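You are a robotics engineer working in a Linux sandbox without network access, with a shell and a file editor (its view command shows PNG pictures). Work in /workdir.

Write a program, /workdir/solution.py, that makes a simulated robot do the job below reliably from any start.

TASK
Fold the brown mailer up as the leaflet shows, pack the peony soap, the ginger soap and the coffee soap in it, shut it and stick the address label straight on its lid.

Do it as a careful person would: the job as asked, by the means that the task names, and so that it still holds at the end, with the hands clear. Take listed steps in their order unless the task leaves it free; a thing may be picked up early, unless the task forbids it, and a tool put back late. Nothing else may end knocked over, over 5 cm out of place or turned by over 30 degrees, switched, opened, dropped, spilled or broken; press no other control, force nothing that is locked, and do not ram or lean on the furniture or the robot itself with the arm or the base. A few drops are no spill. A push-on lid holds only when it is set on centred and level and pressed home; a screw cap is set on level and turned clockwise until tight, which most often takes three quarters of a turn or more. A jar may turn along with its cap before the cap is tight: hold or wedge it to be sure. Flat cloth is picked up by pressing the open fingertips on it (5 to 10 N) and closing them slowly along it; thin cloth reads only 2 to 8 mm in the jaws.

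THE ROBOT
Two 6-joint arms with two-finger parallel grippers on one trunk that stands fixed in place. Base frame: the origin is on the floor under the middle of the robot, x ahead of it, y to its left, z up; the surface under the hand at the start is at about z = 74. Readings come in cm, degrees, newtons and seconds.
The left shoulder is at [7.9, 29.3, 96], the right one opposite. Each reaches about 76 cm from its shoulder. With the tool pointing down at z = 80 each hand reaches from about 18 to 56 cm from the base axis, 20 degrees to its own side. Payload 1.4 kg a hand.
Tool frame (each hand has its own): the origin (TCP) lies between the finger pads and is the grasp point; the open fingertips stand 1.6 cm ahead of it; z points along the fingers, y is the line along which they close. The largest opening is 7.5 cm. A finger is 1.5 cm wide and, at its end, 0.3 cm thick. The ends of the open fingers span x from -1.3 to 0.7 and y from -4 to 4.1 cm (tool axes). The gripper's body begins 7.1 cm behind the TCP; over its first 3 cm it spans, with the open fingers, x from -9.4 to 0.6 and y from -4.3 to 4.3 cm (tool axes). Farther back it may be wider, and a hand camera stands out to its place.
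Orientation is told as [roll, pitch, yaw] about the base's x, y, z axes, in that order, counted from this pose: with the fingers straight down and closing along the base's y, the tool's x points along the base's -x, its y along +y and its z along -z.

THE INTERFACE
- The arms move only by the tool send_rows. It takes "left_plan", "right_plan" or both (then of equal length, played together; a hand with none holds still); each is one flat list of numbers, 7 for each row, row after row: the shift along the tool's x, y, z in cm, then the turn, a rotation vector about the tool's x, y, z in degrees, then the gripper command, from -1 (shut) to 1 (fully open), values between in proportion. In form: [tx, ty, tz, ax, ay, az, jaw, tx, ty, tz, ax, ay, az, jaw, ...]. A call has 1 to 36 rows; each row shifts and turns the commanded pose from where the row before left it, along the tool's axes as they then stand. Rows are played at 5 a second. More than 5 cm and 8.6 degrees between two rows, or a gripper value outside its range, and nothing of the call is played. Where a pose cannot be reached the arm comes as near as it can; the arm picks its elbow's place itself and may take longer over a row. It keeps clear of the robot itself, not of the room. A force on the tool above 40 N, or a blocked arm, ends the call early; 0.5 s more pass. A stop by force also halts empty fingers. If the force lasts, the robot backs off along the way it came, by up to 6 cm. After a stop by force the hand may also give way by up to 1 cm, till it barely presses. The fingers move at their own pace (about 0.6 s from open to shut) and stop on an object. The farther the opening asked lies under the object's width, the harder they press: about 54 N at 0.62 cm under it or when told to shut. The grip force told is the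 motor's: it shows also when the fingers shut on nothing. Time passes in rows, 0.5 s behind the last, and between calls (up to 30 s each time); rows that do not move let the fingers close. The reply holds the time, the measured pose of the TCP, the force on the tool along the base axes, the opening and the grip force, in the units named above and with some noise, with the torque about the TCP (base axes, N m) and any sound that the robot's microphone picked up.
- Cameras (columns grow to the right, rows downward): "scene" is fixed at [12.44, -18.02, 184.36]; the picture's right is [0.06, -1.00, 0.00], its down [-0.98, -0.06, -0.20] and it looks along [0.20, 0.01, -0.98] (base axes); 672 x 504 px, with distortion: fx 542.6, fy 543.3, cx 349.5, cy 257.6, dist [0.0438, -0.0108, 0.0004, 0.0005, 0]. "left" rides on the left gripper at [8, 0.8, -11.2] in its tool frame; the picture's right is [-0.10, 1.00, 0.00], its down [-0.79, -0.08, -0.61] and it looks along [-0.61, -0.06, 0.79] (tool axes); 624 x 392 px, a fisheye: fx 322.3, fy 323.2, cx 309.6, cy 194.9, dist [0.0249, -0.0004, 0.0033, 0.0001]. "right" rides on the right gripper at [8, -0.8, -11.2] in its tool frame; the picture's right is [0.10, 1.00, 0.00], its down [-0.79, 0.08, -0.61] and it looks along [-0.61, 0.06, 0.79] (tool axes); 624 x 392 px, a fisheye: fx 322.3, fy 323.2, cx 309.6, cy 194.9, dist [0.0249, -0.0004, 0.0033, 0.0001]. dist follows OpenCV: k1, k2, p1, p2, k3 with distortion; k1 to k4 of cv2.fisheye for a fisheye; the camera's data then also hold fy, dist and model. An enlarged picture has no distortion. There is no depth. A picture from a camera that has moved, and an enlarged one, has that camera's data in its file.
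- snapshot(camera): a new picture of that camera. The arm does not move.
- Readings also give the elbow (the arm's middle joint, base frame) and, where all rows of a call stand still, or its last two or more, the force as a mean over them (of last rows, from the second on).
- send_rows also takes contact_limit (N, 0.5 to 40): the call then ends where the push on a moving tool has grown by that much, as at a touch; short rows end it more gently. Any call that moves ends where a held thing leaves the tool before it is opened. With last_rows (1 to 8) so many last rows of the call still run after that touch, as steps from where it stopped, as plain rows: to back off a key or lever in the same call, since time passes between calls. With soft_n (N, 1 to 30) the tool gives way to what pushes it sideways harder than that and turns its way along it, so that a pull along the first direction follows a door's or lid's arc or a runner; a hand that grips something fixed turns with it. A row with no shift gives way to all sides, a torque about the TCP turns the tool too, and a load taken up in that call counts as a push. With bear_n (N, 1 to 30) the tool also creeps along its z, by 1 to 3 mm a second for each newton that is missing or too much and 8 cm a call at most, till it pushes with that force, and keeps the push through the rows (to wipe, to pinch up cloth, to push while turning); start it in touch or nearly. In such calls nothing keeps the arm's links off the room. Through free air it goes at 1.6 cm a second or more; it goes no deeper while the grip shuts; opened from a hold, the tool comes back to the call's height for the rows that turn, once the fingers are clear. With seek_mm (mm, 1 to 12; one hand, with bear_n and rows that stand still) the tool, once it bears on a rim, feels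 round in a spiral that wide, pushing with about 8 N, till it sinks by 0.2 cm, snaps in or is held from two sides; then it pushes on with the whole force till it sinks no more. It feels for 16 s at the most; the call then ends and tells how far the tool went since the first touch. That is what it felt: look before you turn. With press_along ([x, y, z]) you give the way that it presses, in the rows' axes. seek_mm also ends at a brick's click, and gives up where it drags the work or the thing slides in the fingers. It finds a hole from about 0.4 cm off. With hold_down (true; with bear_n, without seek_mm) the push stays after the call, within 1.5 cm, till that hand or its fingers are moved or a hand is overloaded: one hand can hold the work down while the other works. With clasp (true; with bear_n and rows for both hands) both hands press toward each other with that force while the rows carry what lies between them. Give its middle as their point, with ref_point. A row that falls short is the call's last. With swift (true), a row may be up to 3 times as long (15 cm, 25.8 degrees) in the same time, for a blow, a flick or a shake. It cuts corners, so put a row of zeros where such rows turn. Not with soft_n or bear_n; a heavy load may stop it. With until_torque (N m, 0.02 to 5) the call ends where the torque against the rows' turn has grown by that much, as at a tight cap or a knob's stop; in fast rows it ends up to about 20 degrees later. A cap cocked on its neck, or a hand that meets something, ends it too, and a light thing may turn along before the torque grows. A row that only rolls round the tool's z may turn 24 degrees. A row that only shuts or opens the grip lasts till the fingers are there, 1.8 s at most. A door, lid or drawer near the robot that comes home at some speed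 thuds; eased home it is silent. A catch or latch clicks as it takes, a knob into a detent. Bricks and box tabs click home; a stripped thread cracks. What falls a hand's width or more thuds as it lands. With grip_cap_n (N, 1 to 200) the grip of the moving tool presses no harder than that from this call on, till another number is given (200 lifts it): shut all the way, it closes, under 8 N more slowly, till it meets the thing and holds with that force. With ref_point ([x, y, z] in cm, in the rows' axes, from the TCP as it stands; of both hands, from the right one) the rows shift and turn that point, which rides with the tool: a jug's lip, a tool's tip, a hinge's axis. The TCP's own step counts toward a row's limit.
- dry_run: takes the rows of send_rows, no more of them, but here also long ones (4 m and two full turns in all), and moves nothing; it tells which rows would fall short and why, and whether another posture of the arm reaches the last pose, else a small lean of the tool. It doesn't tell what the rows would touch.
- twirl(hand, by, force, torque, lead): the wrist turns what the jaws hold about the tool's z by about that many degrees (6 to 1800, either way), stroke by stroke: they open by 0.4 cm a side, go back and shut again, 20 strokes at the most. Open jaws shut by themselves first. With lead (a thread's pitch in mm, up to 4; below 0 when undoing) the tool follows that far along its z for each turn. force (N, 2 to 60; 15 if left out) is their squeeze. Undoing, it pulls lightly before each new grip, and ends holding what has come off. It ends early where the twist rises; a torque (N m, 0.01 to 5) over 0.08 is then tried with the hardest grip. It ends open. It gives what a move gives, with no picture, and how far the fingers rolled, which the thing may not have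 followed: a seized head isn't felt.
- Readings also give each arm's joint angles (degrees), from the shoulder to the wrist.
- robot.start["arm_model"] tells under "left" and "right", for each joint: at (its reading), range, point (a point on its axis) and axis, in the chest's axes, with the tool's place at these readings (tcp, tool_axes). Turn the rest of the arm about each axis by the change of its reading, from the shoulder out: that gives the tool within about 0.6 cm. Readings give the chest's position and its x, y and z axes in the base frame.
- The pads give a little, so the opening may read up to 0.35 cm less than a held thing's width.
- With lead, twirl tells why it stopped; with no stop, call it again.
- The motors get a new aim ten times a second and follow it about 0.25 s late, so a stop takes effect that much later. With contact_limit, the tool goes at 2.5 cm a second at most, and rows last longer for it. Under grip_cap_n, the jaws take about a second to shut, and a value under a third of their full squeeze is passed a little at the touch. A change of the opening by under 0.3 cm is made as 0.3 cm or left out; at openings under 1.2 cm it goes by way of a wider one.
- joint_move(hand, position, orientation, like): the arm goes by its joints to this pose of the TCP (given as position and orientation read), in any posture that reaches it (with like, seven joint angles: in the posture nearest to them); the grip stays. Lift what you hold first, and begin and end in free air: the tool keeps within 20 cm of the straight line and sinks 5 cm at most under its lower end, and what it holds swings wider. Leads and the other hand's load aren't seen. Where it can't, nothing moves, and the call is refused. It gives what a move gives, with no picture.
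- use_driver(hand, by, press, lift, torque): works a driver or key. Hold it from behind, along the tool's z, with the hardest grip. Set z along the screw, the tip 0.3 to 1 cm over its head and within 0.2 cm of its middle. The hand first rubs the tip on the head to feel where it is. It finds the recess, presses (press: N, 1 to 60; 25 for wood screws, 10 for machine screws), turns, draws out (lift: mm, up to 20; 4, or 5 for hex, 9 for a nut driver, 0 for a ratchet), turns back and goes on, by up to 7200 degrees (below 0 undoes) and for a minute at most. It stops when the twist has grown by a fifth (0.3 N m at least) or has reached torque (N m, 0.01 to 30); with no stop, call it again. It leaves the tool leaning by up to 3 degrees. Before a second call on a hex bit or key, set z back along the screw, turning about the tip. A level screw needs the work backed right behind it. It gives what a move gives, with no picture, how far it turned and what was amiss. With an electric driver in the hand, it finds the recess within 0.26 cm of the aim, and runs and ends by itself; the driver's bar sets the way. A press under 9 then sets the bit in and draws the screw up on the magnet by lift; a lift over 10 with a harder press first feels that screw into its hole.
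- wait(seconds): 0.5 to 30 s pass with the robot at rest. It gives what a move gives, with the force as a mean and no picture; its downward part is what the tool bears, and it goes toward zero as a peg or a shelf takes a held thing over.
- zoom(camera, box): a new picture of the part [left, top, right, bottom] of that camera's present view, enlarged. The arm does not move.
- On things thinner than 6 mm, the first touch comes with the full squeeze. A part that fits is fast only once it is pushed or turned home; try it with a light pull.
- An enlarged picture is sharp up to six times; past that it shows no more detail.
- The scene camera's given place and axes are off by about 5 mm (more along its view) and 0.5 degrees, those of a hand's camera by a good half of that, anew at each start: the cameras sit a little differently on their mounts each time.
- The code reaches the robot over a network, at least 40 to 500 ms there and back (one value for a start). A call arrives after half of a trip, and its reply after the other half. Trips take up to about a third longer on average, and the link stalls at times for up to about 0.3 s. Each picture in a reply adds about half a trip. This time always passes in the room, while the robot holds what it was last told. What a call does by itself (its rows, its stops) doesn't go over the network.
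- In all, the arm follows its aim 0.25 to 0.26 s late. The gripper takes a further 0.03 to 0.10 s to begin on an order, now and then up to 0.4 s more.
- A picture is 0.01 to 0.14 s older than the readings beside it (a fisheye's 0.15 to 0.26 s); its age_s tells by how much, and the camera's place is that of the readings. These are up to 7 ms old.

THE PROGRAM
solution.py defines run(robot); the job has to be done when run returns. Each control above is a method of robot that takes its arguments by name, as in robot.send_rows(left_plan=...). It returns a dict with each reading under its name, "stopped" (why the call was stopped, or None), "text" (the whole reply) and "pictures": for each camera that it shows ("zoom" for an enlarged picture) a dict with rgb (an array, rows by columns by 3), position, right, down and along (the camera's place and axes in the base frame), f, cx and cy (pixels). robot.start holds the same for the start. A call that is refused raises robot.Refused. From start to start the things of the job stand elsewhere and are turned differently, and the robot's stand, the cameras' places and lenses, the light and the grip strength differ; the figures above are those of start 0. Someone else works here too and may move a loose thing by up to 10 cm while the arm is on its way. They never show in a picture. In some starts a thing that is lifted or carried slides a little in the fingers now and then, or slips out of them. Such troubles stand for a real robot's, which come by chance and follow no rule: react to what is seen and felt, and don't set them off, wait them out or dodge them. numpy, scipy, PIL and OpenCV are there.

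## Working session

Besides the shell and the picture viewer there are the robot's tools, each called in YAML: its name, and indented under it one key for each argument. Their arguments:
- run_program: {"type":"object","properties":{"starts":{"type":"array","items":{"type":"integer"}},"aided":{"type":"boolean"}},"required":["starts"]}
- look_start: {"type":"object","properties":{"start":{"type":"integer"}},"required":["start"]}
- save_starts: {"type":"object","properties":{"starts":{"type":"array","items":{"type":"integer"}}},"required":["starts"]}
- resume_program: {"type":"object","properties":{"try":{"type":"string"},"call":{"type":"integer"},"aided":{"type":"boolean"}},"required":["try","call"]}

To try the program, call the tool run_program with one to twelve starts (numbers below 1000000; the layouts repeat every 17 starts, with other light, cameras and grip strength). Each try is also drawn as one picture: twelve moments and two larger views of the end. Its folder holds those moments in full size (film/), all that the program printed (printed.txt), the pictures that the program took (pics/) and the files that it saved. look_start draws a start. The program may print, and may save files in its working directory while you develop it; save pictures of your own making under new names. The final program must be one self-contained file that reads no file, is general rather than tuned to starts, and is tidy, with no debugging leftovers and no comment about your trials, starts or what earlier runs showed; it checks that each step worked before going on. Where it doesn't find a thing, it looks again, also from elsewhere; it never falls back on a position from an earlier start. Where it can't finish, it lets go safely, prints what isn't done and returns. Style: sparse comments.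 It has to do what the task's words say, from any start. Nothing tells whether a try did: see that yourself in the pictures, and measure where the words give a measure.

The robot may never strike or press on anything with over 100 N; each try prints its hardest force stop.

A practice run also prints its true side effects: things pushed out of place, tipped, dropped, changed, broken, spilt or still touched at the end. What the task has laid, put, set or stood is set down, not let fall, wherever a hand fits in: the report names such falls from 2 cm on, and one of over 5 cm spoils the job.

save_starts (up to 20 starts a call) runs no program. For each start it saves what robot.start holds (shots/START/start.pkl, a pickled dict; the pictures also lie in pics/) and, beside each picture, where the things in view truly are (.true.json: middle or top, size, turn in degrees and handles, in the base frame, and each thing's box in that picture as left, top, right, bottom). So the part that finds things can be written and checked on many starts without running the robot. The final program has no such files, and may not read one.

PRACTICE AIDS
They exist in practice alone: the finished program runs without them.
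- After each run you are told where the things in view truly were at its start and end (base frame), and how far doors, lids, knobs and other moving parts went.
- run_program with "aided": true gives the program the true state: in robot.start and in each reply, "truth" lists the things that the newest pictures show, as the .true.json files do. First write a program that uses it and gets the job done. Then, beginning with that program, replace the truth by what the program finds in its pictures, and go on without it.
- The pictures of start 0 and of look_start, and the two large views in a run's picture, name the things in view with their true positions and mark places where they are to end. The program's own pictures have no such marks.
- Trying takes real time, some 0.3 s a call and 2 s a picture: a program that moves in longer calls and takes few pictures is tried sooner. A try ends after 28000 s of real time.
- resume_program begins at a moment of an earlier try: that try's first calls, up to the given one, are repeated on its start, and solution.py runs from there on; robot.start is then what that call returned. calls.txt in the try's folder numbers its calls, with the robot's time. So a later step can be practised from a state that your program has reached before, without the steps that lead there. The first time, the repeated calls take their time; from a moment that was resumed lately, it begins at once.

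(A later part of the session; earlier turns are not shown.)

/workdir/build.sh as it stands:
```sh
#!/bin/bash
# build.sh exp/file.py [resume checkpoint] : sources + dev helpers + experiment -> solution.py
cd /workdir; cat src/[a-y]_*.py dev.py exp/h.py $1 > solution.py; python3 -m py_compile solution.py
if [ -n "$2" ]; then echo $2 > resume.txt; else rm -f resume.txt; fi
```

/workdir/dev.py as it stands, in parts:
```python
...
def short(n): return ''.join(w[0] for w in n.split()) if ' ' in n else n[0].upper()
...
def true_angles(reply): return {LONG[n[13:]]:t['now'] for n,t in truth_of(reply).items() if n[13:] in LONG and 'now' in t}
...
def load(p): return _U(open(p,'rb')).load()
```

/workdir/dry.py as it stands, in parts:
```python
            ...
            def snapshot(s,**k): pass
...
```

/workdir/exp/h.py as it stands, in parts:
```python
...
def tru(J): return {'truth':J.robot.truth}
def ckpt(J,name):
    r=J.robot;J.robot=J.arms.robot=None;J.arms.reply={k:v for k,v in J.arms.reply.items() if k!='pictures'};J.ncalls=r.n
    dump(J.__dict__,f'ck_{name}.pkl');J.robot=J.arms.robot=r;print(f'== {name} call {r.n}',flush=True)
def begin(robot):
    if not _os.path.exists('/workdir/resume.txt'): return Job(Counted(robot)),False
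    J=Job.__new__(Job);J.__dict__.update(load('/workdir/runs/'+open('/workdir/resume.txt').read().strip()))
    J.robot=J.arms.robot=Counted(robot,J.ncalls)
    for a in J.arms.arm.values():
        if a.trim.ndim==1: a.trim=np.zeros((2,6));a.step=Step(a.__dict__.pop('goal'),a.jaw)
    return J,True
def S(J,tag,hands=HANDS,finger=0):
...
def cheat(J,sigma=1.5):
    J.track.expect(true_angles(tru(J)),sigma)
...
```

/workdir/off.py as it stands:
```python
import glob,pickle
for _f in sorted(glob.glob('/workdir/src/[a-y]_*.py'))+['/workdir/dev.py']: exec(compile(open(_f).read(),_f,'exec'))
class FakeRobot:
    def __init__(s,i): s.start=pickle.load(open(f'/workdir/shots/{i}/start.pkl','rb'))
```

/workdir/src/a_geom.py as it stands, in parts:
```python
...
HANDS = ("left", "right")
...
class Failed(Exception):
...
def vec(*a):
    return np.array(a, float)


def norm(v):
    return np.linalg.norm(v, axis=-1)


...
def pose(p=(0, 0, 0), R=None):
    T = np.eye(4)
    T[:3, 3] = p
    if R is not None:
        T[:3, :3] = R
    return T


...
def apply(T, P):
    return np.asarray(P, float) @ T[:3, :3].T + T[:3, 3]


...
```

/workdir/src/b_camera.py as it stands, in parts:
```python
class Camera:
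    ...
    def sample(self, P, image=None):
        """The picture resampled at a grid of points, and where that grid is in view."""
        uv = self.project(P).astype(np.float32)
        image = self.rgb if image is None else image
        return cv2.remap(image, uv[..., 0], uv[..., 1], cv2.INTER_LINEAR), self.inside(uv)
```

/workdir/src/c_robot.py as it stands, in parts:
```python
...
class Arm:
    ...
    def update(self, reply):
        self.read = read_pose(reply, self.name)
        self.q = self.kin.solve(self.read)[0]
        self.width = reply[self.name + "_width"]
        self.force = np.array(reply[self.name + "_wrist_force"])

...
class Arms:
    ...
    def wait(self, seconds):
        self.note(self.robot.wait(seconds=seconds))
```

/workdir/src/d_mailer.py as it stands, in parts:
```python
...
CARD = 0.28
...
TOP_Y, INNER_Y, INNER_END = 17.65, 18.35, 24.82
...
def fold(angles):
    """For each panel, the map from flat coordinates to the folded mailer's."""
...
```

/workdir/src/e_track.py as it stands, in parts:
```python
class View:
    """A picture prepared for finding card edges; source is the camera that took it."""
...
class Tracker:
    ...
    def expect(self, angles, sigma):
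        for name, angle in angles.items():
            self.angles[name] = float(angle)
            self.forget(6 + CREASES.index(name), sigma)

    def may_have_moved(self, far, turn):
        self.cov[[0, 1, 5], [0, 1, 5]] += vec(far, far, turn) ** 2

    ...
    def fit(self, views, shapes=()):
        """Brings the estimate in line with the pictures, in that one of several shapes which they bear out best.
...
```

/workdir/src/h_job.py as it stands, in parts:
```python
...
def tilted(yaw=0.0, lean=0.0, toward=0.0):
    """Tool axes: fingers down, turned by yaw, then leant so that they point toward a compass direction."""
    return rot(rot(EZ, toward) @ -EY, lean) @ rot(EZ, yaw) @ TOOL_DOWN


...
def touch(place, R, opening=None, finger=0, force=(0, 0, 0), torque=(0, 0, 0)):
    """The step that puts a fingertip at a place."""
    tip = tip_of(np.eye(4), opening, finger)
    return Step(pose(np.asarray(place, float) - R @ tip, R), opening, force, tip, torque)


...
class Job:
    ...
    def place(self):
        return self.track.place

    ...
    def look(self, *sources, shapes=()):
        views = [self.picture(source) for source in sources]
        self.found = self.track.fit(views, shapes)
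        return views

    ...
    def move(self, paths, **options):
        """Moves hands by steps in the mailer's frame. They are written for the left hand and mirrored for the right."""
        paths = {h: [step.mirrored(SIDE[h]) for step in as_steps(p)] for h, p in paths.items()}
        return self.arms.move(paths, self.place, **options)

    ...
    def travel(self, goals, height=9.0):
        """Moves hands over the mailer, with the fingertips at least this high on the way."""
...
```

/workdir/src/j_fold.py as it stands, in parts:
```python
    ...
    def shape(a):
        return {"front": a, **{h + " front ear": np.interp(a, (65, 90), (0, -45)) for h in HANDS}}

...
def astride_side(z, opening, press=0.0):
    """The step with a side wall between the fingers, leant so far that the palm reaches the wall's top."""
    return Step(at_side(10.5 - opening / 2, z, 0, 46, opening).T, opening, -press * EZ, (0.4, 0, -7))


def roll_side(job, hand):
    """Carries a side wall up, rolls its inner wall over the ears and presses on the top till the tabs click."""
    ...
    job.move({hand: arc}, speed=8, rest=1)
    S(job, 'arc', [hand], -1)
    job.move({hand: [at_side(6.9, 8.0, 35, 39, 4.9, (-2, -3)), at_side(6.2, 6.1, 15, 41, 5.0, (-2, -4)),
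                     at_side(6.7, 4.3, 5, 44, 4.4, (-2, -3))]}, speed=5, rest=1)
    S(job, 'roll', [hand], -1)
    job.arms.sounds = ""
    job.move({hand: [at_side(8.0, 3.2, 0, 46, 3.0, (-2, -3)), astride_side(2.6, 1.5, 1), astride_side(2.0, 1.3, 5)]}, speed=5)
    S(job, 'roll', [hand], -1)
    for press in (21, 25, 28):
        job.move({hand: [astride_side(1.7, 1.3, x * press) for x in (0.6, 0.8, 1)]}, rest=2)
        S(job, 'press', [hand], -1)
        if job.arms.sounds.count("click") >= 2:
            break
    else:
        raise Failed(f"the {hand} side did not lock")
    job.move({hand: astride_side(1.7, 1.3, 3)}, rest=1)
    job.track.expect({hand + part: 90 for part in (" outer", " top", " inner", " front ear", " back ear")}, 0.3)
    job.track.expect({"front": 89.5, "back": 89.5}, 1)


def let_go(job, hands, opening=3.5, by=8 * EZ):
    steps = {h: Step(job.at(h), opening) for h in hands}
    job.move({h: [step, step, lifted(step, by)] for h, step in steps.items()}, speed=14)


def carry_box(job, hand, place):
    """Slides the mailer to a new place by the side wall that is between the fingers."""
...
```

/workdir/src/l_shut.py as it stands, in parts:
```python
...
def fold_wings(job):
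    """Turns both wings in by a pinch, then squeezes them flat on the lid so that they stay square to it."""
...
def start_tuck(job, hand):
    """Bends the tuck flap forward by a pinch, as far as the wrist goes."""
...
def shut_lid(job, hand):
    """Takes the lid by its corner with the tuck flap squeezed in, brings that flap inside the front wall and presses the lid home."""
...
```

resume_program:
  try: "045_start10"
  call: 85
  aided: true

```text
start 10: the program ran to its end; ended at 321 s after 84 calls; force stops 0; side effects: parcel right back ear is still touched; parcel right dust is still touched; parcel left roll is still touched; picture: runs/049_start10/film.png
truly, at the start (base frame, cm): brown mailer middle [37.3, -3.3, 74.1], turned -107.0 degrees; peony soap middle [35.1, 31.4, 75.0], turned -165.0 degrees; brown mailer inside top [37.7, -3.4, 74.3], turned -107.0 degrees; ginger soap middle [59.8, 26.1, 75.0], turned -124.0 degrees; coffee soap middle [49.0, 29.2, 75.0], turned -1.0 degrees; address label middle [38.6, -40.0, 81.6], turned -86.0 degrees; brown mailer right outer wall middle [33.2, -16.9, 74.1], turned to -0.0 degrees (shut 90.0, open 0.0); brown mailer front wall middle [28.4, -0.6, 74.1], turned to 0.0 degrees (shut 90.0, open 0.0); brown mailer right front ear middle [24.7, -13.2, 74.1], turned to -0.0 degrees (shut 90.0, open 0.0); brown mailer right wall top middle [32.1, -20.5, 74.1], turned to 0.0 degrees (shut 90.0, open 0.0); brown mailer back wall middle [46.2, -6.0, 74.1], turned to -0.0 degrees (shut 90.0, open 0.0); brown mailer right back ear middle [42.3, -18.5, 74.1], turned to 0.0 degrees (shut 90.0, open 0.0); brown mailer right inner wall middle [31.0, -24.0, 74.1], turned to 0.0 degrees (shut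 90.0, open 0.0); brown mailer left front ear middle [32.3, 11.9, 74.1], turned to -0.0 degrees (shut 90.0, open 0.0); brown mailer left outer wall middle [41.4, 10.3, 74.1], turned to -0.0 degrees (shut 90.0, open 0.0); brown mailer right lid wing middle [51.4, -20.3, 74.1], turned to 0.0 degrees (shut 90.0, open 0.0)
truly, at the end (base frame, cm): brown mailer middle [38.6, -1.7, 74.1], turned -95.0 degrees; peony soap middle [35.1, 31.4, 75.0], turned -165.0 degrees; brown mailer inside top [39.0, -1.8, 74.3], turned -95.0 degrees; ginger soap middle [59.8, 26.1, 75.0], turned -124.0 degrees; coffee soap middle [49.0, 29.2, 75.0], turned -1.0 degrees; address label middle [38.6, -40.0, 81.6], turned -86.0 degrees; brown mailer left inner wall middle [39.5, 8.3, 77.8], turned to 109.0 degrees (shut 90.0, open 0.0); brown mailer left outer wall middle [39.6, 9.1, 77.6], turned to 89.9 degrees (shut 90.0, open 0.0); brown mailer left back ear middle [43.0, 8.4, 77.5], turned to 89.6 degrees (shut 90.0, open 0.0); brown mailer right back ear middle [41.1, -12.6, 77.5], turned to 87.4 degrees (shut 90.0, open 0.0); brown mailer left wall top middle [39.5, 8.7, 81.1], turned to 69.7 degrees (shut 90.0, open 0.0); brown mailer left front ear middle [36.1, 9.0, 77.6], turned to 89.6 degrees (shut 90.0, open 0.0); brown mailer right front ear middle [34.2, -11.8, 77.6], turned to 92.0 degrees (shut 90.0, open 0.0); brown mailer right outer wall middle [37.3, -15.9, 74.2], turned to 0.7 degrees (shut 90.0, open 0.0); brown mailer right lid wing middle [44.5, -14.6, 86.7], turned to -2.0 degrees (shut 90.0, open 0.0); brown mailer right wall top middle [37.0, -19.7, 74.2], turned to -0.8 degrees (shut 90.0, open 0.0)
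truly, parts that move: brown mailer right outer wall turns from 90 (shut) to 0 (open) degrees: -0 at the start, -0 to 1 on the way, 0.7 at the end; brown mailer front wall turns from 90 (shut) to 0 (open) degrees: 0 at the start, 0 to 161.7 on the way, 86.6 at the end; brown mailer right front ear turns from 90 (shut) to 0 (open) degrees: -0 at the start, -78.8 to 172 on the way, 92 at the end; brown mailer right wall top turns from 90 (shut) to 0 (open) degrees: 0 at the start, -0.9 to 0 on the way, -0.8 at the end; brown mailer back wall turns from 90 (shut) to 0 (open) degrees: -0 at the start, -0.1 to 87.1 on the way, 87.1 at the end; brown mailer right back ear turns from 90 (shut) to 0 (open) degrees: 0 at the start, 0 to 172 on the way, 87.4 at the end; brown mailer right inner wall turns from 90 (shut) to 0 (open) degrees: 0 at the start, 0 to 26.5 on the way, 26.4 at the end; brown mailer left front ear turns from 90 (shut) to 0 (open) degrees: -0 at the start, -78.8 to 172 on the way, 89.6 at the end
.] w0.3 g60 M[-0.2 -0.1] 1 F88 lfe172 
  look108  [214 252] [38.24 -1.2 ] -1.6 lfe98/92
fear M[-0. -0.3] 1 lfe92 
over l[-6.2 5.6 4.5] e[-0.1 0.1 0. ][ 0. 1. -1.] x[ 0. -0. -11.] w0.3 g60 r[-5.6 7.3 3.9] e[-0.5 0.2 -0.1][0. 1. 0.] x[-3. -0. -2.] w0.0 g45 M[-0.3 -0.4] -1 rfe172 
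  look119  [200 244] [37.99 -1.35] -2.8 lfe97/92
fear M[-0.1 -0.3] -0 rfe92 
over l[8.5 6.7 0.8] e[-0.2 -0.1 -0.3][-0. 0. -0.] x[ 0. -0. -4.] w5.0 M[-0.1 -0.3] -0 F87 lbe172 
more l[8.4 6.7 0.7] e[-0.3 0. -0.2][-0. 0. -0.] x[ 0. -1. -11.] w4.9 M[-0.1 -0.3] -0  
  look129  [228 268] [38.03 -1.42] -2.7 lfe97/92 lbe99/95
bear M[-0.1 -0.2] -0 lbe95 
over r[8.5 6.7 0.7] e[-0.2 -0.1 -0.5][0. 1. 0.] x[ 0. -0. -3.] w5.0 M[-0.1 -0.2] 1 rbe172 
more r[8.4 6.6 0.6] e[-0.3 -0.1 -0.4][0. 1. 0.] x[ 0. -1. -10.] w4.9 M[-0.1 -0.2] 1  
  look139  [236 267] [38.   -1.33] -2.8 lfe97/92 lbe99/95
bear M[-0.1 -0.3] 1 rbe96 
== ears call 139
raised r[ 7.4 10.5 4.4] e[ 0.2 0. -0.3][-0. -0. 0.] x[ 0. 1. -9.] w0.2 g60 M[ 0. -0.2] -0 B28 rbe89 
over l[ 7.4 10.2 4.4] e[-0. -0.3 -0.3][ 0. -1. -0.] x[ 3. 0. -18.] w0.2 g60 M[ 0. -0.3] -0 lbe90 
raised l[ 4.8 10.6 4.3] e[-0.2 0.1 -0.5][ 0. 0. -0.] x[ -1. 1. -12.] w0.2 g60 M[ 0.1 -0.3] -0 B57 
over r[ 5.2 10.5 4.7] e[-0.1 -0. -0.2][-0. 1. -1.] x[ 1. 0. -19.] w0.2 g60 M[-0.1 -0.4] 1 lbe84 lfe90 
raised r[ 2.5 10.5 3.7] e[-0.6 -0. -0.3][-0. 1. -1.] x[ -1. 1. -14.] w0.2 g60 M[-0.1 -0.4] 1 tilt1 z74.3 B87 
  look153  [147 249] [38.1 -1.5] -2.7 rbe98/90
alone r[ 2.3 10.3 3.7] e[-0.5 -0.1 -0.3][-0. 1. -1.] x[ -1. 1. -14.] w0.2 g60 M[-0.2 -0.2] 1 tilt1 z74.3  
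    before B86.8 li25.1 lt-0.6 lw0.2 rbe90.2 rfe92.0 ri26.4 ro1.0 rt-0.8 rw-0.2
== back call 156
arc l[1.9 8.8 8.6] e[ 0. -0.1 0.5][-1. -1. -0.] x[ 1. -4. -3.] w4.3 M[ 0.4 -0.2] -2 lbe91 li49 lo90 lt12 
roll l[2.6 6.3 4.5] e[ 0.3 -0.4 0.2][-1. -1. -0.] x[-1. -1. -2.] w4.4 M[ 0.5 -0.2] -2 li120 lt10 rw-2 
  !! 162 |stopped in row 4 (left hand): the held thing left the tool; the commanded pose is now the measured one
roll l[3.1 9.6 2.7] e[ 0.7 -0.3 0.7][-1. -2. -0.] x[ 1. 0. -6.] w1.1 g4 M[ 0.5 -0.2] -2 li122 lt54 
press l[2.6 9.7 1.6] e[ 0.1 -0.1 -0.1][-1. -0. 0.] x[ 1. 1. -15.] w1.4 M[ 0.5 -0.2] -2 li109 lt70 rbe87 
press l[2.4 9.9 1.3] e[ 0. 0.1 -0.4][-0. 0. 0.] x[ 1. 1. -16.] w1.4 M[ 0.5 -0.2] -2  
press l[ 2.3 10. 1.1] e[-0.1 0.2 -0.6][-0. 1. 0.] x[ 1. 1. -18.] w1.4 M[ 0.5 -0.2] -2  
the left side did not lock
    after lbe89.6 lfe89.6 li109.0 lo89.9 lt69.7 rbe87.4 rfe92.0 ro0.7 rt-0.8 rw-2.0
== pressed call 169
```

```bash
cd /workdir && ls runs/049_start10/pics | tail -6; cat > t5.py <<'EOF'
exec(open('/workdir/off.py').read())
L=load('runs/048_start10/look_097.pkl');T=L['track'];views=[View(s,p,T.arms) for s,p in L['raw'].items()]
T.expect({'front':81,'left front ear':-38,'right front ear':-38},2);T.fit(views)
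out=[]
for v,s in zip(views,(1,-1)):
    k=60;X,Y=np.meshgrid(np.arange(-6.5,6.5,1/k),np.arange(8.5,12,1/k))
    im=v.camera.sample(apply(T.place,np.dstack([X,s*Y,0*X+CARD])))[0].copy()
    for y in (9,10,11): cv2.line(im,(0,int((y-8.5)*k)),(40,int((y-8.5)*k)),(255,0,0))
    for x in range(-6,7): cv2.line(im,(int((x+6.5)*k),0),(int((x+6.5)*k),15),(255,0,0))
    out.append(im);p=im[:,int(8.6*k):int(9.6*k)].mean((1,2));print(np.round(8.5+np.flatnonzero(p<(p.min()+np.median(p))/2)[[0,-1]]/k,2))
f=sorted(glob.glob('runs/049_start10/pics/*.png'))[-2:]
ims=[cv2.imread(x)[...,::-1] for x in f]
top=np.vstack(out);top=np.pad(top,((0,0),(0,1248-top.shape[1]),(0,0)))
cv2.imwrite('pics/o.png',np.vstack([top,np.hstack(ims)])[...,::-1])
EOF
python3 t5.py
```

```text
207_scene.json
207_scene.png
208_left.json
208_left.png
209_right.json
209_right.png
[ 9.92 10.25]
[ 9.85 10.12]
```

View /workdir/pics/o.png

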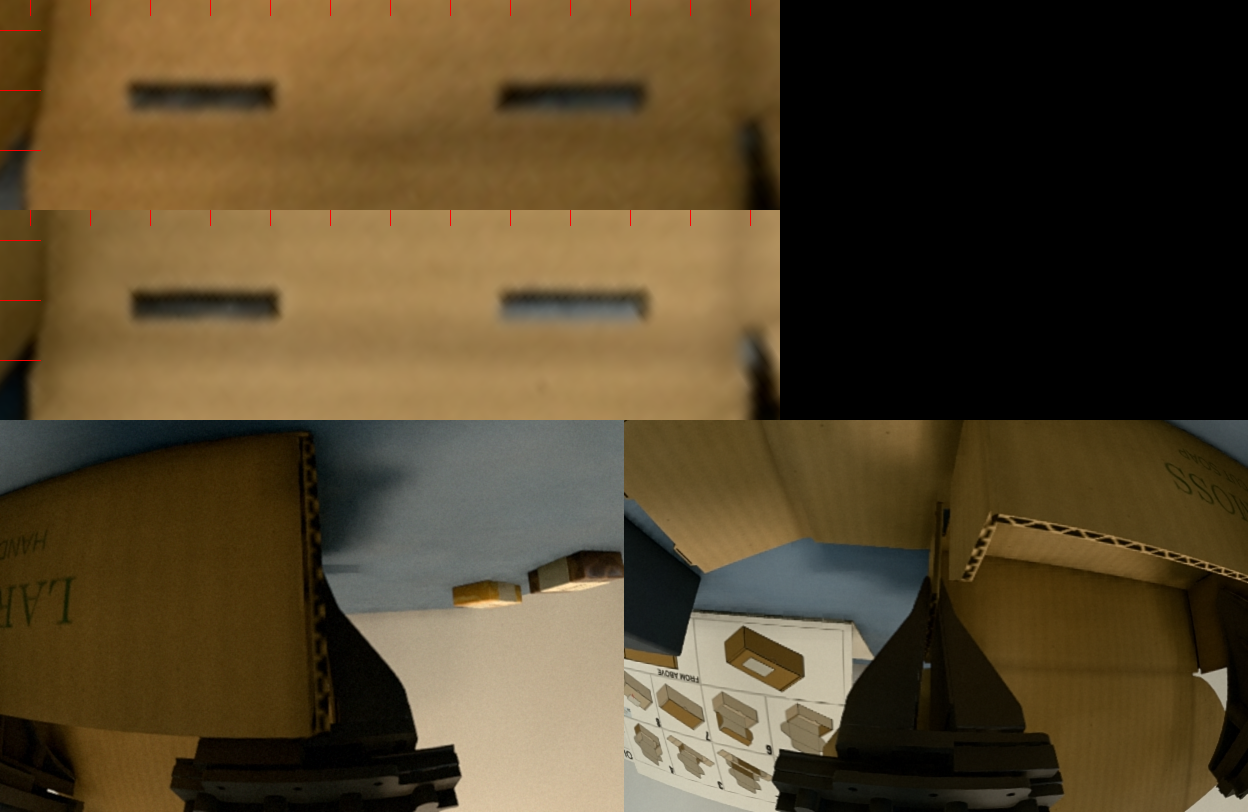

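```bash
cd /workdir && cat >> exp/h.py <<'EOF'
def allang(J,tag,srcs=('scene','left','right')):
    a={}
    for s in srcs:
        J.robot.snapshot(camera=s);a.update(true_angles(tru(J)))
    print('   ',tag,' '.join(f'{short(k)}{v:.1f}' for k,v in sorted(a.items())),flush=True)
def tab(J,hand):
    a=true_angles(tru(J));k=[hand+x for x in(' outer',' top',' inner')]
    if all(x in a for x in k):
        p=apply(fold({'left'+x[len(hand):]:a[x] for x in k})['left inner'],(0,INNER_END,CARD/2));print('      tab %.2f %.2f'%(p[1],p[2]),[a[x] for x in k],flush=True)
EOF
cat > exp/e29.py <<'EOF'
def run(robot):
    J,resumed=begin(robot);h='left'
    J.robot.snapshot(camera='scene')
    for press,op,cap in ((18,1.3,200),(18,.8,20),(22,1.25,20),(16,.7,30),(22,1.25,30),(28,1.25,30)):
        J.move({h:astride_side(1.7,op,press)},rest=4,grip_cap_n=cap);S(J,f'p{press} {op}',[h],-1);tab(J,h)
EOF
./build.sh exp/e29.py 049_start10/ck_pressed.pkl
```

```text
(no output)
```

resume_program:
  try: "049_start10"
  call: 169
  aided: true

```text
start 10: the program ran to its end; ended at 332 s after 7 calls; force stops 0; side effects: parcel right back ear is still touched; parcel right dust is still touched; parcel left roll is still touched; picture: runs/050_start10/film.png
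truly, at the start (base frame, cm): brown mailer middle [37.3, -3.3, 74.1], turned -107.0 degrees; peony soap middle [35.1, 31.4, 75.0], turned -165.0 degrees; brown mailer inside top [37.7, -3.4, 74.3], turned -107.0 degrees; ginger soap middle [59.8, 26.1, 75.0], turned -124.0 degrees; coffee soap middle [49.0, 29.2, 75.0], turned -1.0 degrees; address label middle [38.6, -40.0, 81.6], turned -86.0 degrees; brown mailer right outer wall middle [33.2, -16.9, 74.1], turned to -0.0 degrees (shut 90.0, open 0.0); brown mailer front wall middle [28.4, -0.6, 74.1], turned to 0.0 degrees (shut 90.0, open 0.0); brown mailer right front ear middle [24.7, -13.2, 74.1], turned to -0.0 degrees (shut 90.0, open 0.0); brown mailer right wall top middle [32.1, -20.5, 74.1], turned to 0.0 degrees (shut 90.0, open 0.0); brown mailer back wall middle [46.2, -6.0, 74.1], turned to -0.0 degrees (shut 90.0, open 0.0); brown mailer right back ear middle [42.3, -18.5, 74.1], turned to 0.0 degrees (shut 90.0, open 0.0); brown mailer right inner wall middle [31.0, -24.0, 74.1], turned to 0.0 degrees (shut 90.0, open 0.0); brown mailer left front ear middle [32.3, 11.9, 74.1], turned to -0.0 degrees (shut 90.0, open 0.0); brown mailer left outer wall middle [41.4, 10.3, 74.1], turned to -0.0 degrees (shut 90.0, open 0.0); brown mailer right lid wing middle [51.4, -20.3, 74.1], turned to 0.0 degrees (shut 90.0, open 0.0)
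truly, at the end (base frame, cm): brown mailer middle [38.6, -1.7, 74.1], turned -95.0 degrees; peony soap middle [35.1, 31.4, 75.0], turned -165.0 degrees; brown mailer inside top [39.0, -1.8, 74.3], turned -95.0 degrees; ginger soap middle [59.8, 26.1, 75.0], turned -124.0 degrees; coffee soap middle [49.0, 29.2, 75.0], turned -1.0 degrees; address label middle [38.6, -40.0, 81.6], turned -86.0 degrees; brown mailer left inner wall middle [39.5, 8.3, 77.8], turned to 109.1 degrees (shut 90.0, open 0.0); brown mailer left outer wall middle [39.5, 9.1, 77.6], turned to 89.9 degrees (shut 90.0, open 0.0); brown mailer left back ear middle [42.9, 8.4, 77.5], turned to 89.6 degrees (shut 90.0, open 0.0); brown mailer right back ear middle [41.1, -12.6, 77.5], turned to 87.4 degrees (shut 90.0, open 0.0); brown mailer left wall top middle [39.5, 8.7, 81.1], turned to 69.7 degrees (shut 90.0, open 0.0); brown mailer left front ear middle [36.1, 9.0, 77.6], turned to 89.6 degrees (shut 90.0, open 0.0); brown mailer right front ear middle [34.2, -11.8, 77.6], turned to 92.0 degrees (shut 90.0, open 0.0); brown mailer right outer wall middle [37.4, -15.9, 74.2], turned to 0.7 degrees (shut 90.0, open 0.0); brown mailer right lid wing middle [44.5, -14.5, 86.7], turned to -2.0 degrees (shut 90.0, open 0.0); brown mailer right wall top middle [37.0, -19.7, 74.2], turned to -0.8 degrees (shut 90.0, open 0.0)
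truly, parts that move: brown mailer right outer wall turns from 90 (shut) to 0 (open) degrees: -0 at the start, -0 to 1 on the way, 0.7 at the end; brown mailer front wall turns from 90 (shut) to 0 (open) degrees: 0 at the start, 0 to 161.7 on the way, 86.6 at the end; brown mailer right front ear turns from 90 (shut) to 0 (open) degrees: -0 at the start, -78.8 to 172 on the way, 92 at the end; brown mailer right wall top turns from 90 (shut) to 0 (open) degrees: 0 at the start, -0.9 to 0 on the way, -0.8 at the end; brown mailer back wall turns from 90 (shut) to 0 (open) degrees: -0 at the start, -0.1 to 87.1 on the way, 87.1 at the end; brown mailer right back ear turns from 90 (shut) to 0 (open) degrees: 0 at the start, 0 to 172 on the way, 87.4 at the end; brown mailer right inner wall turns from 90 (shut) to 0 (open) degrees: 0 at the start, 0 to 26.5 on the way, 26.4 at the end; brown mailer left front ear turns from 90 (shut) to 0 (open) degrees: -0 at the start, -78.8 to 172 on the way, 89.6 at the end
p18 1.3 l[2.9 9.5 1.9] e[ 0.5 -0.3 0.2][-1. -1. 1.] x[ 0. 1. -10.] w1.4 M[ 0.5 -0.2] -2 lbe90 lfe90 li109 lo90 lt70 rbe87 rfe92 rw-2 
      tab 9.99 0.77 [89.9, 69.5, 109.1]
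p18 0.8 l[2.9 9.9 1.9] e[ 0.5 -0.2 0.2][-0. -1. -0.] x[ 1. 1. -10.] w0.9 g11 M[ 0.5 -0.2] -2 lt71 
      tab 10.15 0.74 [89.9, 71.4, 108.7]
p22 1.25 l[ 2.5 10. 1.5] e[ 0.1 0.2 -0.2][ 0. 0. -0.] x[ 2. 0. -16.] w1.2 M[ 0.5 -0.2] -2 lt69 
      tab 10.01 0.77 [90.0, 69.3, 109.5]
p16 0.7 l[2.8 9.9 1.9] e[ 0.4 -0.2 0.2][-0. -1. -0.] x[ 0. 1. -9.] w0.9 g29 M[ 0.5 -0.2] -2  
      tab 10.15 0.75 [89.9, 70.8, 109.3]
p22 1.25 l[2.5 9.9 1.5] e[ 0. 0. -0.2][-0. -0. -0.] x[ 1. 1. -15.] w1.3 M[ 0.5 -0.2] -2  
      tab 10.01 0.77 [89.9, 69.6, 109.2]
p28 1.25 l[ 2.3 10.1 1.1] e[-0.2 0.2 -0.6][-0. 1. 0.] x[ 1. 1. -17.] w1.3 M[ 0.5 -0.2] -2  
      tab 10.01 0.77 [89.9, 69.7, 109.1]
```

```bash
cd /workdir && grep -n "^def run" -B22 -A14 runs/042_start10/solution.py | cut -c1-200 | tail -42; cat > exp/e29.py <<'EOF'
def run(robot):
    J,resumed=begin(robot);h='left'
    J.robot.snapshot(camera='scene')
    for press,op,cap in ((24,1.3,200),(24,.7,6),(24,.7,10),(24,.7,16),(24,.7,25),(28,.7,25),(28,.7,5),(28,1.3,25),(30,1.3,25)):
        J.move({h:astride_side(1.7,op,press)},rest=4,grip_cap_n=cap);S(J,f'p{press} {op} {cap}',[h],-1);tab(J,h)
    J.robot.zoom(camera='right',box=[480,60,624,300])
EOF
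./build.sh exp/e29.py 049_start10/ck_pressed.pkl
```

```text
1304-Arm.correct=corr
1305-LOG=[]
1306-_note=Arms.note
1307-def note(s,reply):
1308-    _note(s,reply)
1309-    LOG.append({h:dict(aim=s[h].aim,read=s[h].read,goal=s[h].goal,way=s[h].way,f=reply[h+'_wrist_force'],t=reply[h+'_torque'],q=reply[h+'_joint angles'],w=s[h].width) for h in HANDS})
1310-    LOG[-1]['text']=notes_of(reply)
1311-    if reply.get('stopped') or 'as far as' in reply['text']: print('  !!',s.robot.n,notes_of(reply),flush=True)
1312-    pickle.dump(LOG,open('log.pkl','wb'))
1313-Arms.note=note
1314-PARK=touch((0,17,13),tilted(-30,15,-60),7.5)
1315-def after(J,tag,nominal,*src):
1316-    J.track.expect(nominal,6)
1317-    if 'DRY' not in globals():
1318-        J.track.may_have_moved(.4,1.5);J.look(*src);S(J,tag,[])
1319-        for k,v in nominal.items():
1320-            if v>0 and abs(true_angles(tru(J)).get(k,v)-v)>15: raise Failed(tag)
1321-        cheat(J)
1322-    else: print(tag)
1323-def P(J):
1324-    t=truth_of(tru(J));a=true_angles(tru(J))
1325-    print('     ',' '.join(f"{short(k)}{a[k]:.1f}" for k in ('left outer','left top','left inner','left front ear','left back ear','front','back') if k in a),[t[n]['centre'] for n in t if n.endsw
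1326:def run(robot):
1327-    J,resumed=begin(robot)
1328-    roll_side(J,'left')
1329-    def st(z,w,f,lean=46):
1330-        s=at_side(10.75-w/2-.12,z,0,lean,w,x=2.7)
1331-        return Step(s.T,w,(0,0,-f),(0.4,0,-7))
1332-    for z,w,f in ((2.0,1.3,5),(1.8,1.3,14),(1.6,1.3,20),(1.5,1.3,24),(1.5,1.3,28),(1.5,.9,28),(1.5,.9,10),(2.5,3,0)):
1333-        J.move({'left':st(z,w,f)},speed=4,rest=2);S(J,f'p{z} {w} {f}',['left'],-1)
1334-        if 'DRY' not in globals(): P(J)
1335-        if f==28 and w>1 and 'DRY' not in globals(): J.robot.snapshot(camera='right');J.robot.zoom(camera='right',box=[420,60,624,260])
1336-    J.move({'left':at_side(6,9,0,30,6)},rest=2);J.arms.wait(1);S(J,'open',[])
```

resume_program:
  try: "049_start10"
  call: 169
  aided: true

```text
start 10: the program ran to its end; ended at 336 s after 11 calls; force stops 0; side effects: parcel right back ear is still touched; parcel right dust is still touched; parcel left roll is still touched; picture: runs/051_start10/film.png
truly, at the start (base frame, cm): brown mailer middle [37.3, -3.3, 74.1], turned -107.0 degrees; peony soap middle [35.1, 31.4, 75.0], turned -165.0 degrees; brown mailer inside top [37.7, -3.4, 74.3], turned -107.0 degrees; ginger soap middle [59.8, 26.1, 75.0], turned -124.0 degrees; coffee soap middle [49.0, 29.2, 75.0], turned -1.0 degrees; address label middle [38.6, -40.0, 81.6], turned -86.0 degrees; brown mailer right outer wall middle [33.2, -16.9, 74.1], turned to -0.0 degrees (shut 90.0, open 0.0); brown mailer front wall middle [28.4, -0.6, 74.1], turned to 0.0 degrees (shut 90.0, open 0.0); brown mailer right front ear middle [24.7, -13.2, 74.1], turned to -0.0 degrees (shut 90.0, open 0.0); brown mailer right wall top middle [32.1, -20.5, 74.1], turned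 to 0.0 degrees (shut 90.0, open 0.0); brown mailer back wall middle [46.2, -6.0, 74.1], turned to -0.0 degrees (shut 90.0, open 0.0); brown mailer right back ear middle [42.3, -18.5, 74.1], turned to 0.0 degrees (shut 90.0, open 0.0); brown mailer right inner wall middle [31.0, -24.0, 74.1], turned to 0.0 degrees (shut 90.0, open 0.0); brown mailer left front ear middle [32.3, 11.9, 74.1], turned to -0.0 degrees (shut 90.0, open 0.0); brown mailer left outer wall middle [41.4, 10.3, 74.1], turned to -0.0 degrees (shut 90.0, open 0.0); brown mailer right lid wing middle [51.4, -20.3, 74.1], turned to 0.0 degrees (shut 90.0, open 0.0)
truly, at the end (base frame, cm): brown mailer middle [38.6, -1.7, 74.1], turned -95.0 degrees; peony soap middle [35.1, 31.4, 75.0], turned -165.0 degrees; brown mailer inside top [39.0, -1.8, 74.3], turned -95.0 degrees; ginger soap middle [59.8, 26.1, 75.0], turned -124.0 degrees; coffee soap middle [49.0, 29.2, 75.0], turned -1.0 degrees; address label middle [38.6, -40.0, 81.6], turned -86.0 degrees; brown mailer left inner wall middle [39.5, 8.4, 77.6], turned to 90.0 degrees (shut 90.0, open 0.0); brown mailer left outer wall middle [39.6, 9.1, 77.6], turned to 89.6 degrees (shut 90.0, open 0.0); brown mailer left back ear middle [42.9, 8.4, 77.5], turned to 89.5 degrees (shut 90.0, open 0.0); brown mailer right back ear middle [41.1, -12.6, 77.5], turned to 87.3 degrees (shut 90.0, open 0.0); brown mailer left wall top middle [39.5, 8.7, 81.0], turned to 89.4 degrees (shut 90.0, open 0.0); brown mailer left front ear middle [36.1, 9.0, 77.5], turned to 89.5 degrees (shut 90.0, open 0.0); brown mailer right front ear middle [34.3, -11.8, 77.5], turned to 92.0 degrees (shut 90.0, open 0.0); brown mailer right outer wall middle [37.4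, -15.9, 74.2], turned to 0.7 degrees (shut 90.0, open 0.0); brown mailer right lid wing middle [44.5, -14.5, 86.7], turned to -2.0 degrees (shut 90.0, open 0.0); brown mailer right wall top middle [37.0, -19.7, 74.2], turned to -0.8 degrees (shut 90.0, open 0.0)
truly, parts that move: brown mailer right outer wall turns from 90 (shut) to 0 (open) degrees: -0 at the start, -0 to 0.7 on the way, 0.7 at the end; brown mailer front wall turns from 90 (shut) to 0 (open) degrees: 0 at the start, 0 to 0 on the way, 0 at the end; brown mailer right front ear turns from 90 (shut) to 0 (open) degrees: -0 at the start, -0 to 92 on the way, 92 at the end; brown mailer right wall top turns from 90 (shut) to 0 (open) degrees: 0 at the start, -0.8 to 0 on the way, -0.8 at the end; brown mailer back wall turns from 90 (shut) to 0 (open) degrees: -0 at the start, -0 to -0 on the way, -0 at the end; brown mailer right back ear turns from 90 (shut) to 0 (open) degrees: 0 at the start, 0 to 87.4 on the way, 87.3 at the end; brown mailer right inner wall turns from 90 (shut) to 0 (open) degrees: 0 at the start, 0 to 0 on the way, 0 at the end; brown mailer left front ear turns from 90 (shut) to 0 (open) degrees: -0 at the start, -0 to 89.6 on the way, 89.5 at the end
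p24 1.3 200 l[2.8 9.6 1.8] e[ 0.4 -0.2 0.1][-1. -0. 0.] x[ 1. 1. -14.] w1.4 M[ 0.5 -0.2] -2 lbe90 lfe90 li109 lo90 lt70 rbe87 rfe92 rw-2 
      tab 9.99 0.77 [89.9, 69.6, 109.0]
p24 0.7 6 l[2.7 9.9 1.8] e[ 0.3 -0.1 0.1][ 0. -0. -0.] x[ 1. 1. -15.] w0.9 g7 M[ 0.5 -0.2] -2 lt71 
      tab 10.15 0.75 [89.9, 71.3, 108.8]
p24 0.7 10 l[2.7 9.9 1.8] e[ 0.3 -0.1 0.1][ 0. -0. -0.] x[ 1. 1. -15.] w0.9 g7 M[ 0.5 -0.2] -2  
      tab 10.15 0.74 [89.9, 71.4, 108.7]
p24 0.7 16 l[ 2.7 10. 1.7] e[ 0.3 -0.1 0. ][ 0. -0. -0.] x[ 1. 1. -15.] w0.9 g16 M[ 0.5 -0.2] -2  
      tab 10.15 0.74 [90.0, 71.5, 108.6]
p24 0.7 25 l[2.7 9.9 1.7] e[ 0.3 -0.1 0. ][ 0. -0. -0.] x[ 1. 1. -15.] w0.9 g16 M[ 0.5 -0.2] -2  
      tab 10.15 0.74 [89.9, 71.6, 108.5]
p28 0.7 25 l[ 2.3 10.4 1.1] e[-0.2 0.3 -0.6][ 1. 1. -0.] x[ 1. 1. -18.] w0.9 g16 M[ 0.5 -0.2] -2  
      tab 10.15 0.73 [89.9, 72.3, 107.8]
p28 0.7 5 l[ 2.3 10.4 1.1] e[-0.1 0.3 -0.6][ 1. 1. -0.] x[ 1. 1. -18.] w0.9 g7 M[ 0.5 -0.2] -2 li107 lt73 
      tab 10.15 0.72 [89.8, 73.3, 106.9]
p28 1.3 25 l[ 2.3 10.1 0.9] e[-0.1 0.2 -0.8][0. 1. 0.] x[ 0. 1. -17.] w1.3 M[ 0.5 -0.2] -2 li90 lt89 |heard: click, click
      tab 10.04 0.53 [89.6, 89.4, 90.0]
p30 1.3 25 l[ 2.3 10.1 0.9] e[-0.2 0.3 -0.8][0. 1. 0.] x[ 0. 1. -18.] w1.3 M[ 0.5 -0.2] -2  
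      tab 10.04 0.53 [89.6, 89.4, 90.0]
```

```bash
cd /workdir && python3 - <<'EOF'
import pickle,numpy as np
for r in ('051','049'):
    L=pickle.load(open(f'runs/{r}_start10/log.pkl','rb'))
    print([ (np.round(l['left']['f']).tolist(),round(float(np.linalg.norm(l['left']['f'])))) for l in L[-9:]])
s=open('src/j_fold.py').read()
old=s[s.index("    for press in (21, 25, 28):"):s.index("    else:\n        raise Failed(f\"the {hand} side did not lock\")")]
new='''    job.move({hand: [astride_side(1.7, 1.3, press) for press in (12, 17, 22)]})
    for press in (27, 29, 31, 32):
        job.move({hand: [astride_side(1.7, 1.3, press)] * 2 + [astride_side(1.7, 0.7, press)] * 5}, grip_cap_n=6)
        job.move({hand: astride_side(1.7, 1.25, press)}, rest=2, grip_cap_n=200)
        S(job, 'press', [hand], -1)
        if job.arms.sounds.count("click") >= 2:
            break
'''
open('src/j_fold.py','w').write(s.replace(old,new))
EOF
cat > exp/e30.py <<'EOF'
def sides(J):
    roll_side(J,'left')
    let_go(J,['right'],by=vec(-4,0,7))
    J.travel({'right':touch((-3,19,11),tilted(-30,27,-40),0)})
    carry_box(J,'left',J.place@pose((0,10,0)))
    J.look('right');S(J,'carried')
    roll_side(J,'right')
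    let_go(J,['right']);J.move({'right':touch((-3,17,12),tilted(-30,27,-40),7.5)})
    carry_box(J,'left',J.place@pose((0,-6,0)))
    let_go(J,['left'])
    J.travel({h:touch((-3,17,12),tilted(-30,27,-40),7.5) for h in HANDS})
    J.track.may_have_moved(.6,2);J.look(*HANDS);S(J,'box',[])
def lid(J):
    fold_wings(J)
    J.move({h:touch((-2,20,17),tilted(-70,50,-60),7.5) for h in HANDS},rest=3)
    J.track.may_have_moved(1,3);J.look(*HANDS);S(J,'wings',[])
    ckpt(J,'wings')
    start_tuck(J,'left')
    J.track.may_have_moved(1,3);J.look('right');S(J,'tuck',[]);cheat(J)
    shut_lid(J,'left')
    J.arms.wait(2);J.track.may_have_moved(1,3);J.look(*HANDS);S(J,'shut',[])
    ckpt(J,'shut')
def run(robot):
    J,resumed=begin(robot)
    sides(J)
    ckpt(J,'box')
    lid(J)
EOF
./build.sh exp/e30.py 049_start10/ck_back.pkl
```

```text
[([0.0, -0.0, 15.0], 15), ([2.0, -2.0, 15.0], 15), ([1.0, -1.0, 14.0], 15), ([1.0, 0.0, 16.0], 17), ([0.0, -0.0, 15.0], 15), ([4.0, -4.0, 25.0], 26), ([2.0, -2.0, 26.0], 27), ([2.0, -2.0, 24.0], 24), ([2.0, -4.0, 25.0], 26)]
[([-0.0, 1.0, 3.0], 3), ([4.0, 3.0, -2.0], 5), ([-5.0, 5.0, 5.0], 9), ([-2.0, 5.0, 4.0], 7), ([-1.0, -1.0, 1.0], 2), ([-1.0, -0.0, 10.0], 10), ([-2.0, 0.0, 24.0], 24), ([-3.0, 0.0, 24.0], 24), ([1.0, -1.0, 26.0], 26)]
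```

resume_program:
  try: "049_start10"
  call: 156
  aided: true

```text
start 10: the program crashed; ended at 329 s after 16 calls; force stops 0; side effects: parcel right back ear is still touched; parcel left side is still touched; parcel right dust is still touched; parcel left roll is still touched; picture: runs/052_start10/film.png
truly, at the start (base frame, cm): brown mailer middle [37.3, -3.3, 74.1], turned -107.0 degrees; peony soap middle [35.1, 31.4, 75.0], turned -165.0 degrees; brown mailer inside top [37.7, -3.4, 74.3], turned -107.0 degrees; ginger soap middle [59.8, 26.1, 75.0], turned -124.0 degrees; coffee soap middle [49.0, 29.2, 75.0], turned -1.0 degrees; address label middle [38.6, -40.0, 81.6], turned -86.0 degrees; brown mailer right outer wall middle [33.2, -16.9, 74.1], turned to -0.0 degrees (shut 90.0, open 0.0); brown mailer front wall middle [28.4, -0.6, 74.1], turned to 0.0 degrees (shut 90.0, open 0.0); brown mailer right front ear middle [24.7, -13.2, 74.1], turned to -0.0 degrees (shut 90.0, open 0.0); brown mailer right wall top middle [32.1, -20.5, 74.1], turned to 0.0 degrees (shut 90.0, open 0.0); brown mailer back wall middle [46.2, -6.0, 74.1], turned to -0.0 degrees (shut 90.0, open 0.0); brown mailer right back ear middle [42.3, -18.5, 74.1], turned to 0.0 degrees (shut 90.0, open 0.0); brown mailer right inner wall middle [31.0, -24.0, 74.1], turned to 0.0 degrees (shut 90.0, open 0.0); brown mailer left front ear middle [32.3, 11.9, 74.1], turned to -0.0 degrees (shut 90.0, open 0.0); brown mailer left outer wall middle [41.4, 10.3, 74.1], turned to -0.0 degrees (shut 90.0, open 0.0); brown mailer right lid wing middle [51.4, -20.3, 74.1], turned to 0.0 degrees (shut 90.0, open 0.0)
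truly, at the end (base frame, cm): brown mailer middle [38.6, -1.8, 74.1], turned -95.0 degrees; peony soap middle [35.1, 31.4, 75.0], turned -165.0 degrees; brown mailer inside top [39.0, -1.8, 74.3], turned -95.0 degrees; ginger soap middle [59.8, 26.1, 75.0], turned -124.0 degrees; coffee soap middle [49.0, 29.2, 75.0], turned -1.0 degrees; address label middle [38.6, -40.0, 81.6], turned -86.0 degrees; brown mailer left inner wall middle [39.5, 8.3, 77.8], turned to 109.3 degrees (shut 90.0, open 0.0); brown mailer left outer wall middle [39.5, 9.0, 77.6], turned to 89.9 degrees (shut 90.0, open 0.0); brown mailer left back ear middle [42.9, 8.4, 77.5], turned to 89.6 degrees (shut 90.0, open 0.0); brown mailer right back ear middle [41.1, -12.6, 77.5], turned to 87.3 degrees (shut 90.0, open 0.0); brown mailer left wall top middle [39.5, 8.7, 81.1], turned to 69.7 degrees (shut 90.0, open 0.0); brown mailer left front ear middle [36.0, 9.0, 77.6], turned to 89.6 degrees (shut 90.0, open 0.0); brown mailer right front ear middle [34.2, -11.8, 77.6], turned to 92.0 degrees (shut 90.0, open 0.0); brown mailer right outer wall middle [37.3, -16.0, 74.2], turned to 0.7 degrees (shut 90.0, open 0.0); brown mailer right lid wing middle [44.5, -14.6, 86.7], turned to -2.1 degrees (shut 90.0, open 0.0); brown mailer right wall top middle [37.0, -19.7, 74.2], turned to -0.8 degrees (shut 90.0, open 0.0)
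truly, parts that move: brown mailer right outer wall turns from 90 (shut) to 0 (open) degrees: -0 at the start, -0 to 1 on the way, 0.7 at the end; brown mailer front wall turns from 90 (shut) to 0 (open) degrees: 0 at the start, 0 to 161.7 on the way, 86.6 at the end; brown mailer right front ear turns from 90 (shut) to 0 (open) degrees: -0 at the start, -78.8 to 172 on the way, 92 at the end; brown mailer right wall top turns from 90 (shut) to 0 (open) degrees: 0 at the start, -0.9 to 0 on the way, -0.8 at the end; brown mailer back wall turns from 90 (shut) to 0 (open) degrees: -0 at the start, -0.1 to 87 on the way, 87 at the end; brown mailer right back ear turns from 90 (shut) to 0 (open) degrees: 0 at the start, 0 to 172 on the way, 87.3 at the end; brown mailer right inner wall turns from 90 (shut) to 0 (open) degrees: 0 at the start, 0 to 26.5 on the way, 26.4 at the end; brown mailer left front ear turns from 90 (shut) to 0 (open) degrees: -0 at the start, -78.8 to 172 on the way, 89.6 at the end
arc l[2. 8.8 8.6] e[ 0.1 -0.1 0.4][-1. -1. -0.] x[ 2. -4. -3.] w4.3 M[ 0.4 -0.2] -2 lbe91 lfe90 li49 lo90 lt12 rbe88 rfe92 
roll l[2.6 6.3 4.5] e[ 0.3 -0.4 0.2][-1. -1. -0.] x[-0. -2. -3.] w4.4 M[ 0.4 -0.2] -2 li119 lt10 
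roll l[2.9 9.3 3.4] e[ 0.5 -0.5 1.4][ 0. -2. -1.] x[ 8. -2. -16.] w1.4 g9 M[ 0.5 -0.3] -2 li126 lt46 rw-2 
  !! 163 |stopped in row 3 (left hand): the held thing left the tool; the commanded pose is now the measured one
press l[ 2.5 10.2 1.3] e[ 0.1 0.3 -0.4][-0. -1. 1.] x[ -1. 1. -16.] w1.2 M[ 0.5 -0.3] -2 li109 lt70 
press l[ 2.5 10.2 1.2] e[ 0.1 0.4 -0.5][-0. -1. 1.] x[ -1. 1. -17.] w1.3 M[ 0.5 -0.3] -2  
press l[ 2.5 10.4 1.2] e[ 0.1 0.5 -0.5][ 0. -1. 1.] x[ -1. 1. -19.] w1.1 g4 M[ 0.5 -0.3] -2  
press l[ 2.5 10.3 1.2] e[ 0.1 0.4 -0.5][ 0. -1. 0.] x[ -1. 1. -19.] w1.3 M[ 0.5 -0.3] -2  
Traceback (most recent call last):
  File "solution.py", line 1547, in run
    sides(J)
    ~~~~~^^^
  File "solution.py", line 1524, in sides
    roll_side(J,'left')
    ~~~~~~~~~^^^^^^^^^^
  File "solution.py", line 1274, in roll_side
    raise Failed(f"the {hand} side did not lock")
<run_path>.Failed: the left side did not lock
```

```bash
cd /workdir && python3 - <<'EOF'
s=open('src/j_fold.py').read()
old=s[s.index("    job.move({hand: [astride_side(1.7, 1.3, press) for press in (12, 17, 22)]})"):s.index("    else:\n        raise Failed(f\"the {hand} side did not lock\")")]
new='''

def lock_side(job, hand):
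    """Squeezes the inner wall's tabs over their slots and presses on the top till they click."""
    for press in (28, 30, 32, 32):
        job.move({hand: [astride_side(1.7, 1.3, 12)] + [astride_side(1.7, 1.3, 17)] * 2 + [astride_side(1.7, 0.7, 17)] * 5}, grip_cap_n=6)
        S(job, 'squeeze', [hand], -1);tab(job, hand)
        job.move({hand: [astride_side(1.7, 0.7, x * press) for x in (0.75, 0.9, 1)]}, rest=2, grip_cap_n=5)
        S(job, 'press', [hand], -1);tab(job, hand)
        job.move({hand: astride_side(1.7, 1.25, press)}, rest=2, grip_cap_n=200)
        S(job, 'release', [hand], -1);tab(job, hand)
        if job.arms.sounds.count("click") >= 2:
            break
'''
open('src/j_fold.py','w').write(s.replace(old,new))
s=open('exp/e30.py').read()
s=s.replace("    roll_side(J,'left')\n","    roll_side(J,'left');ckpt(J,'rolled');lock_side(J,'left');ckpt(J,'left')\n").replace("    roll_side(J,'right')\n","    roll_side(J,'right');lock_side(J,'right')\n")
open('exp/e30.py','w').write(s)
EOF
./build.sh exp/e30.py 049_start10/ck_back.pkl
```

```text
(no output)
```

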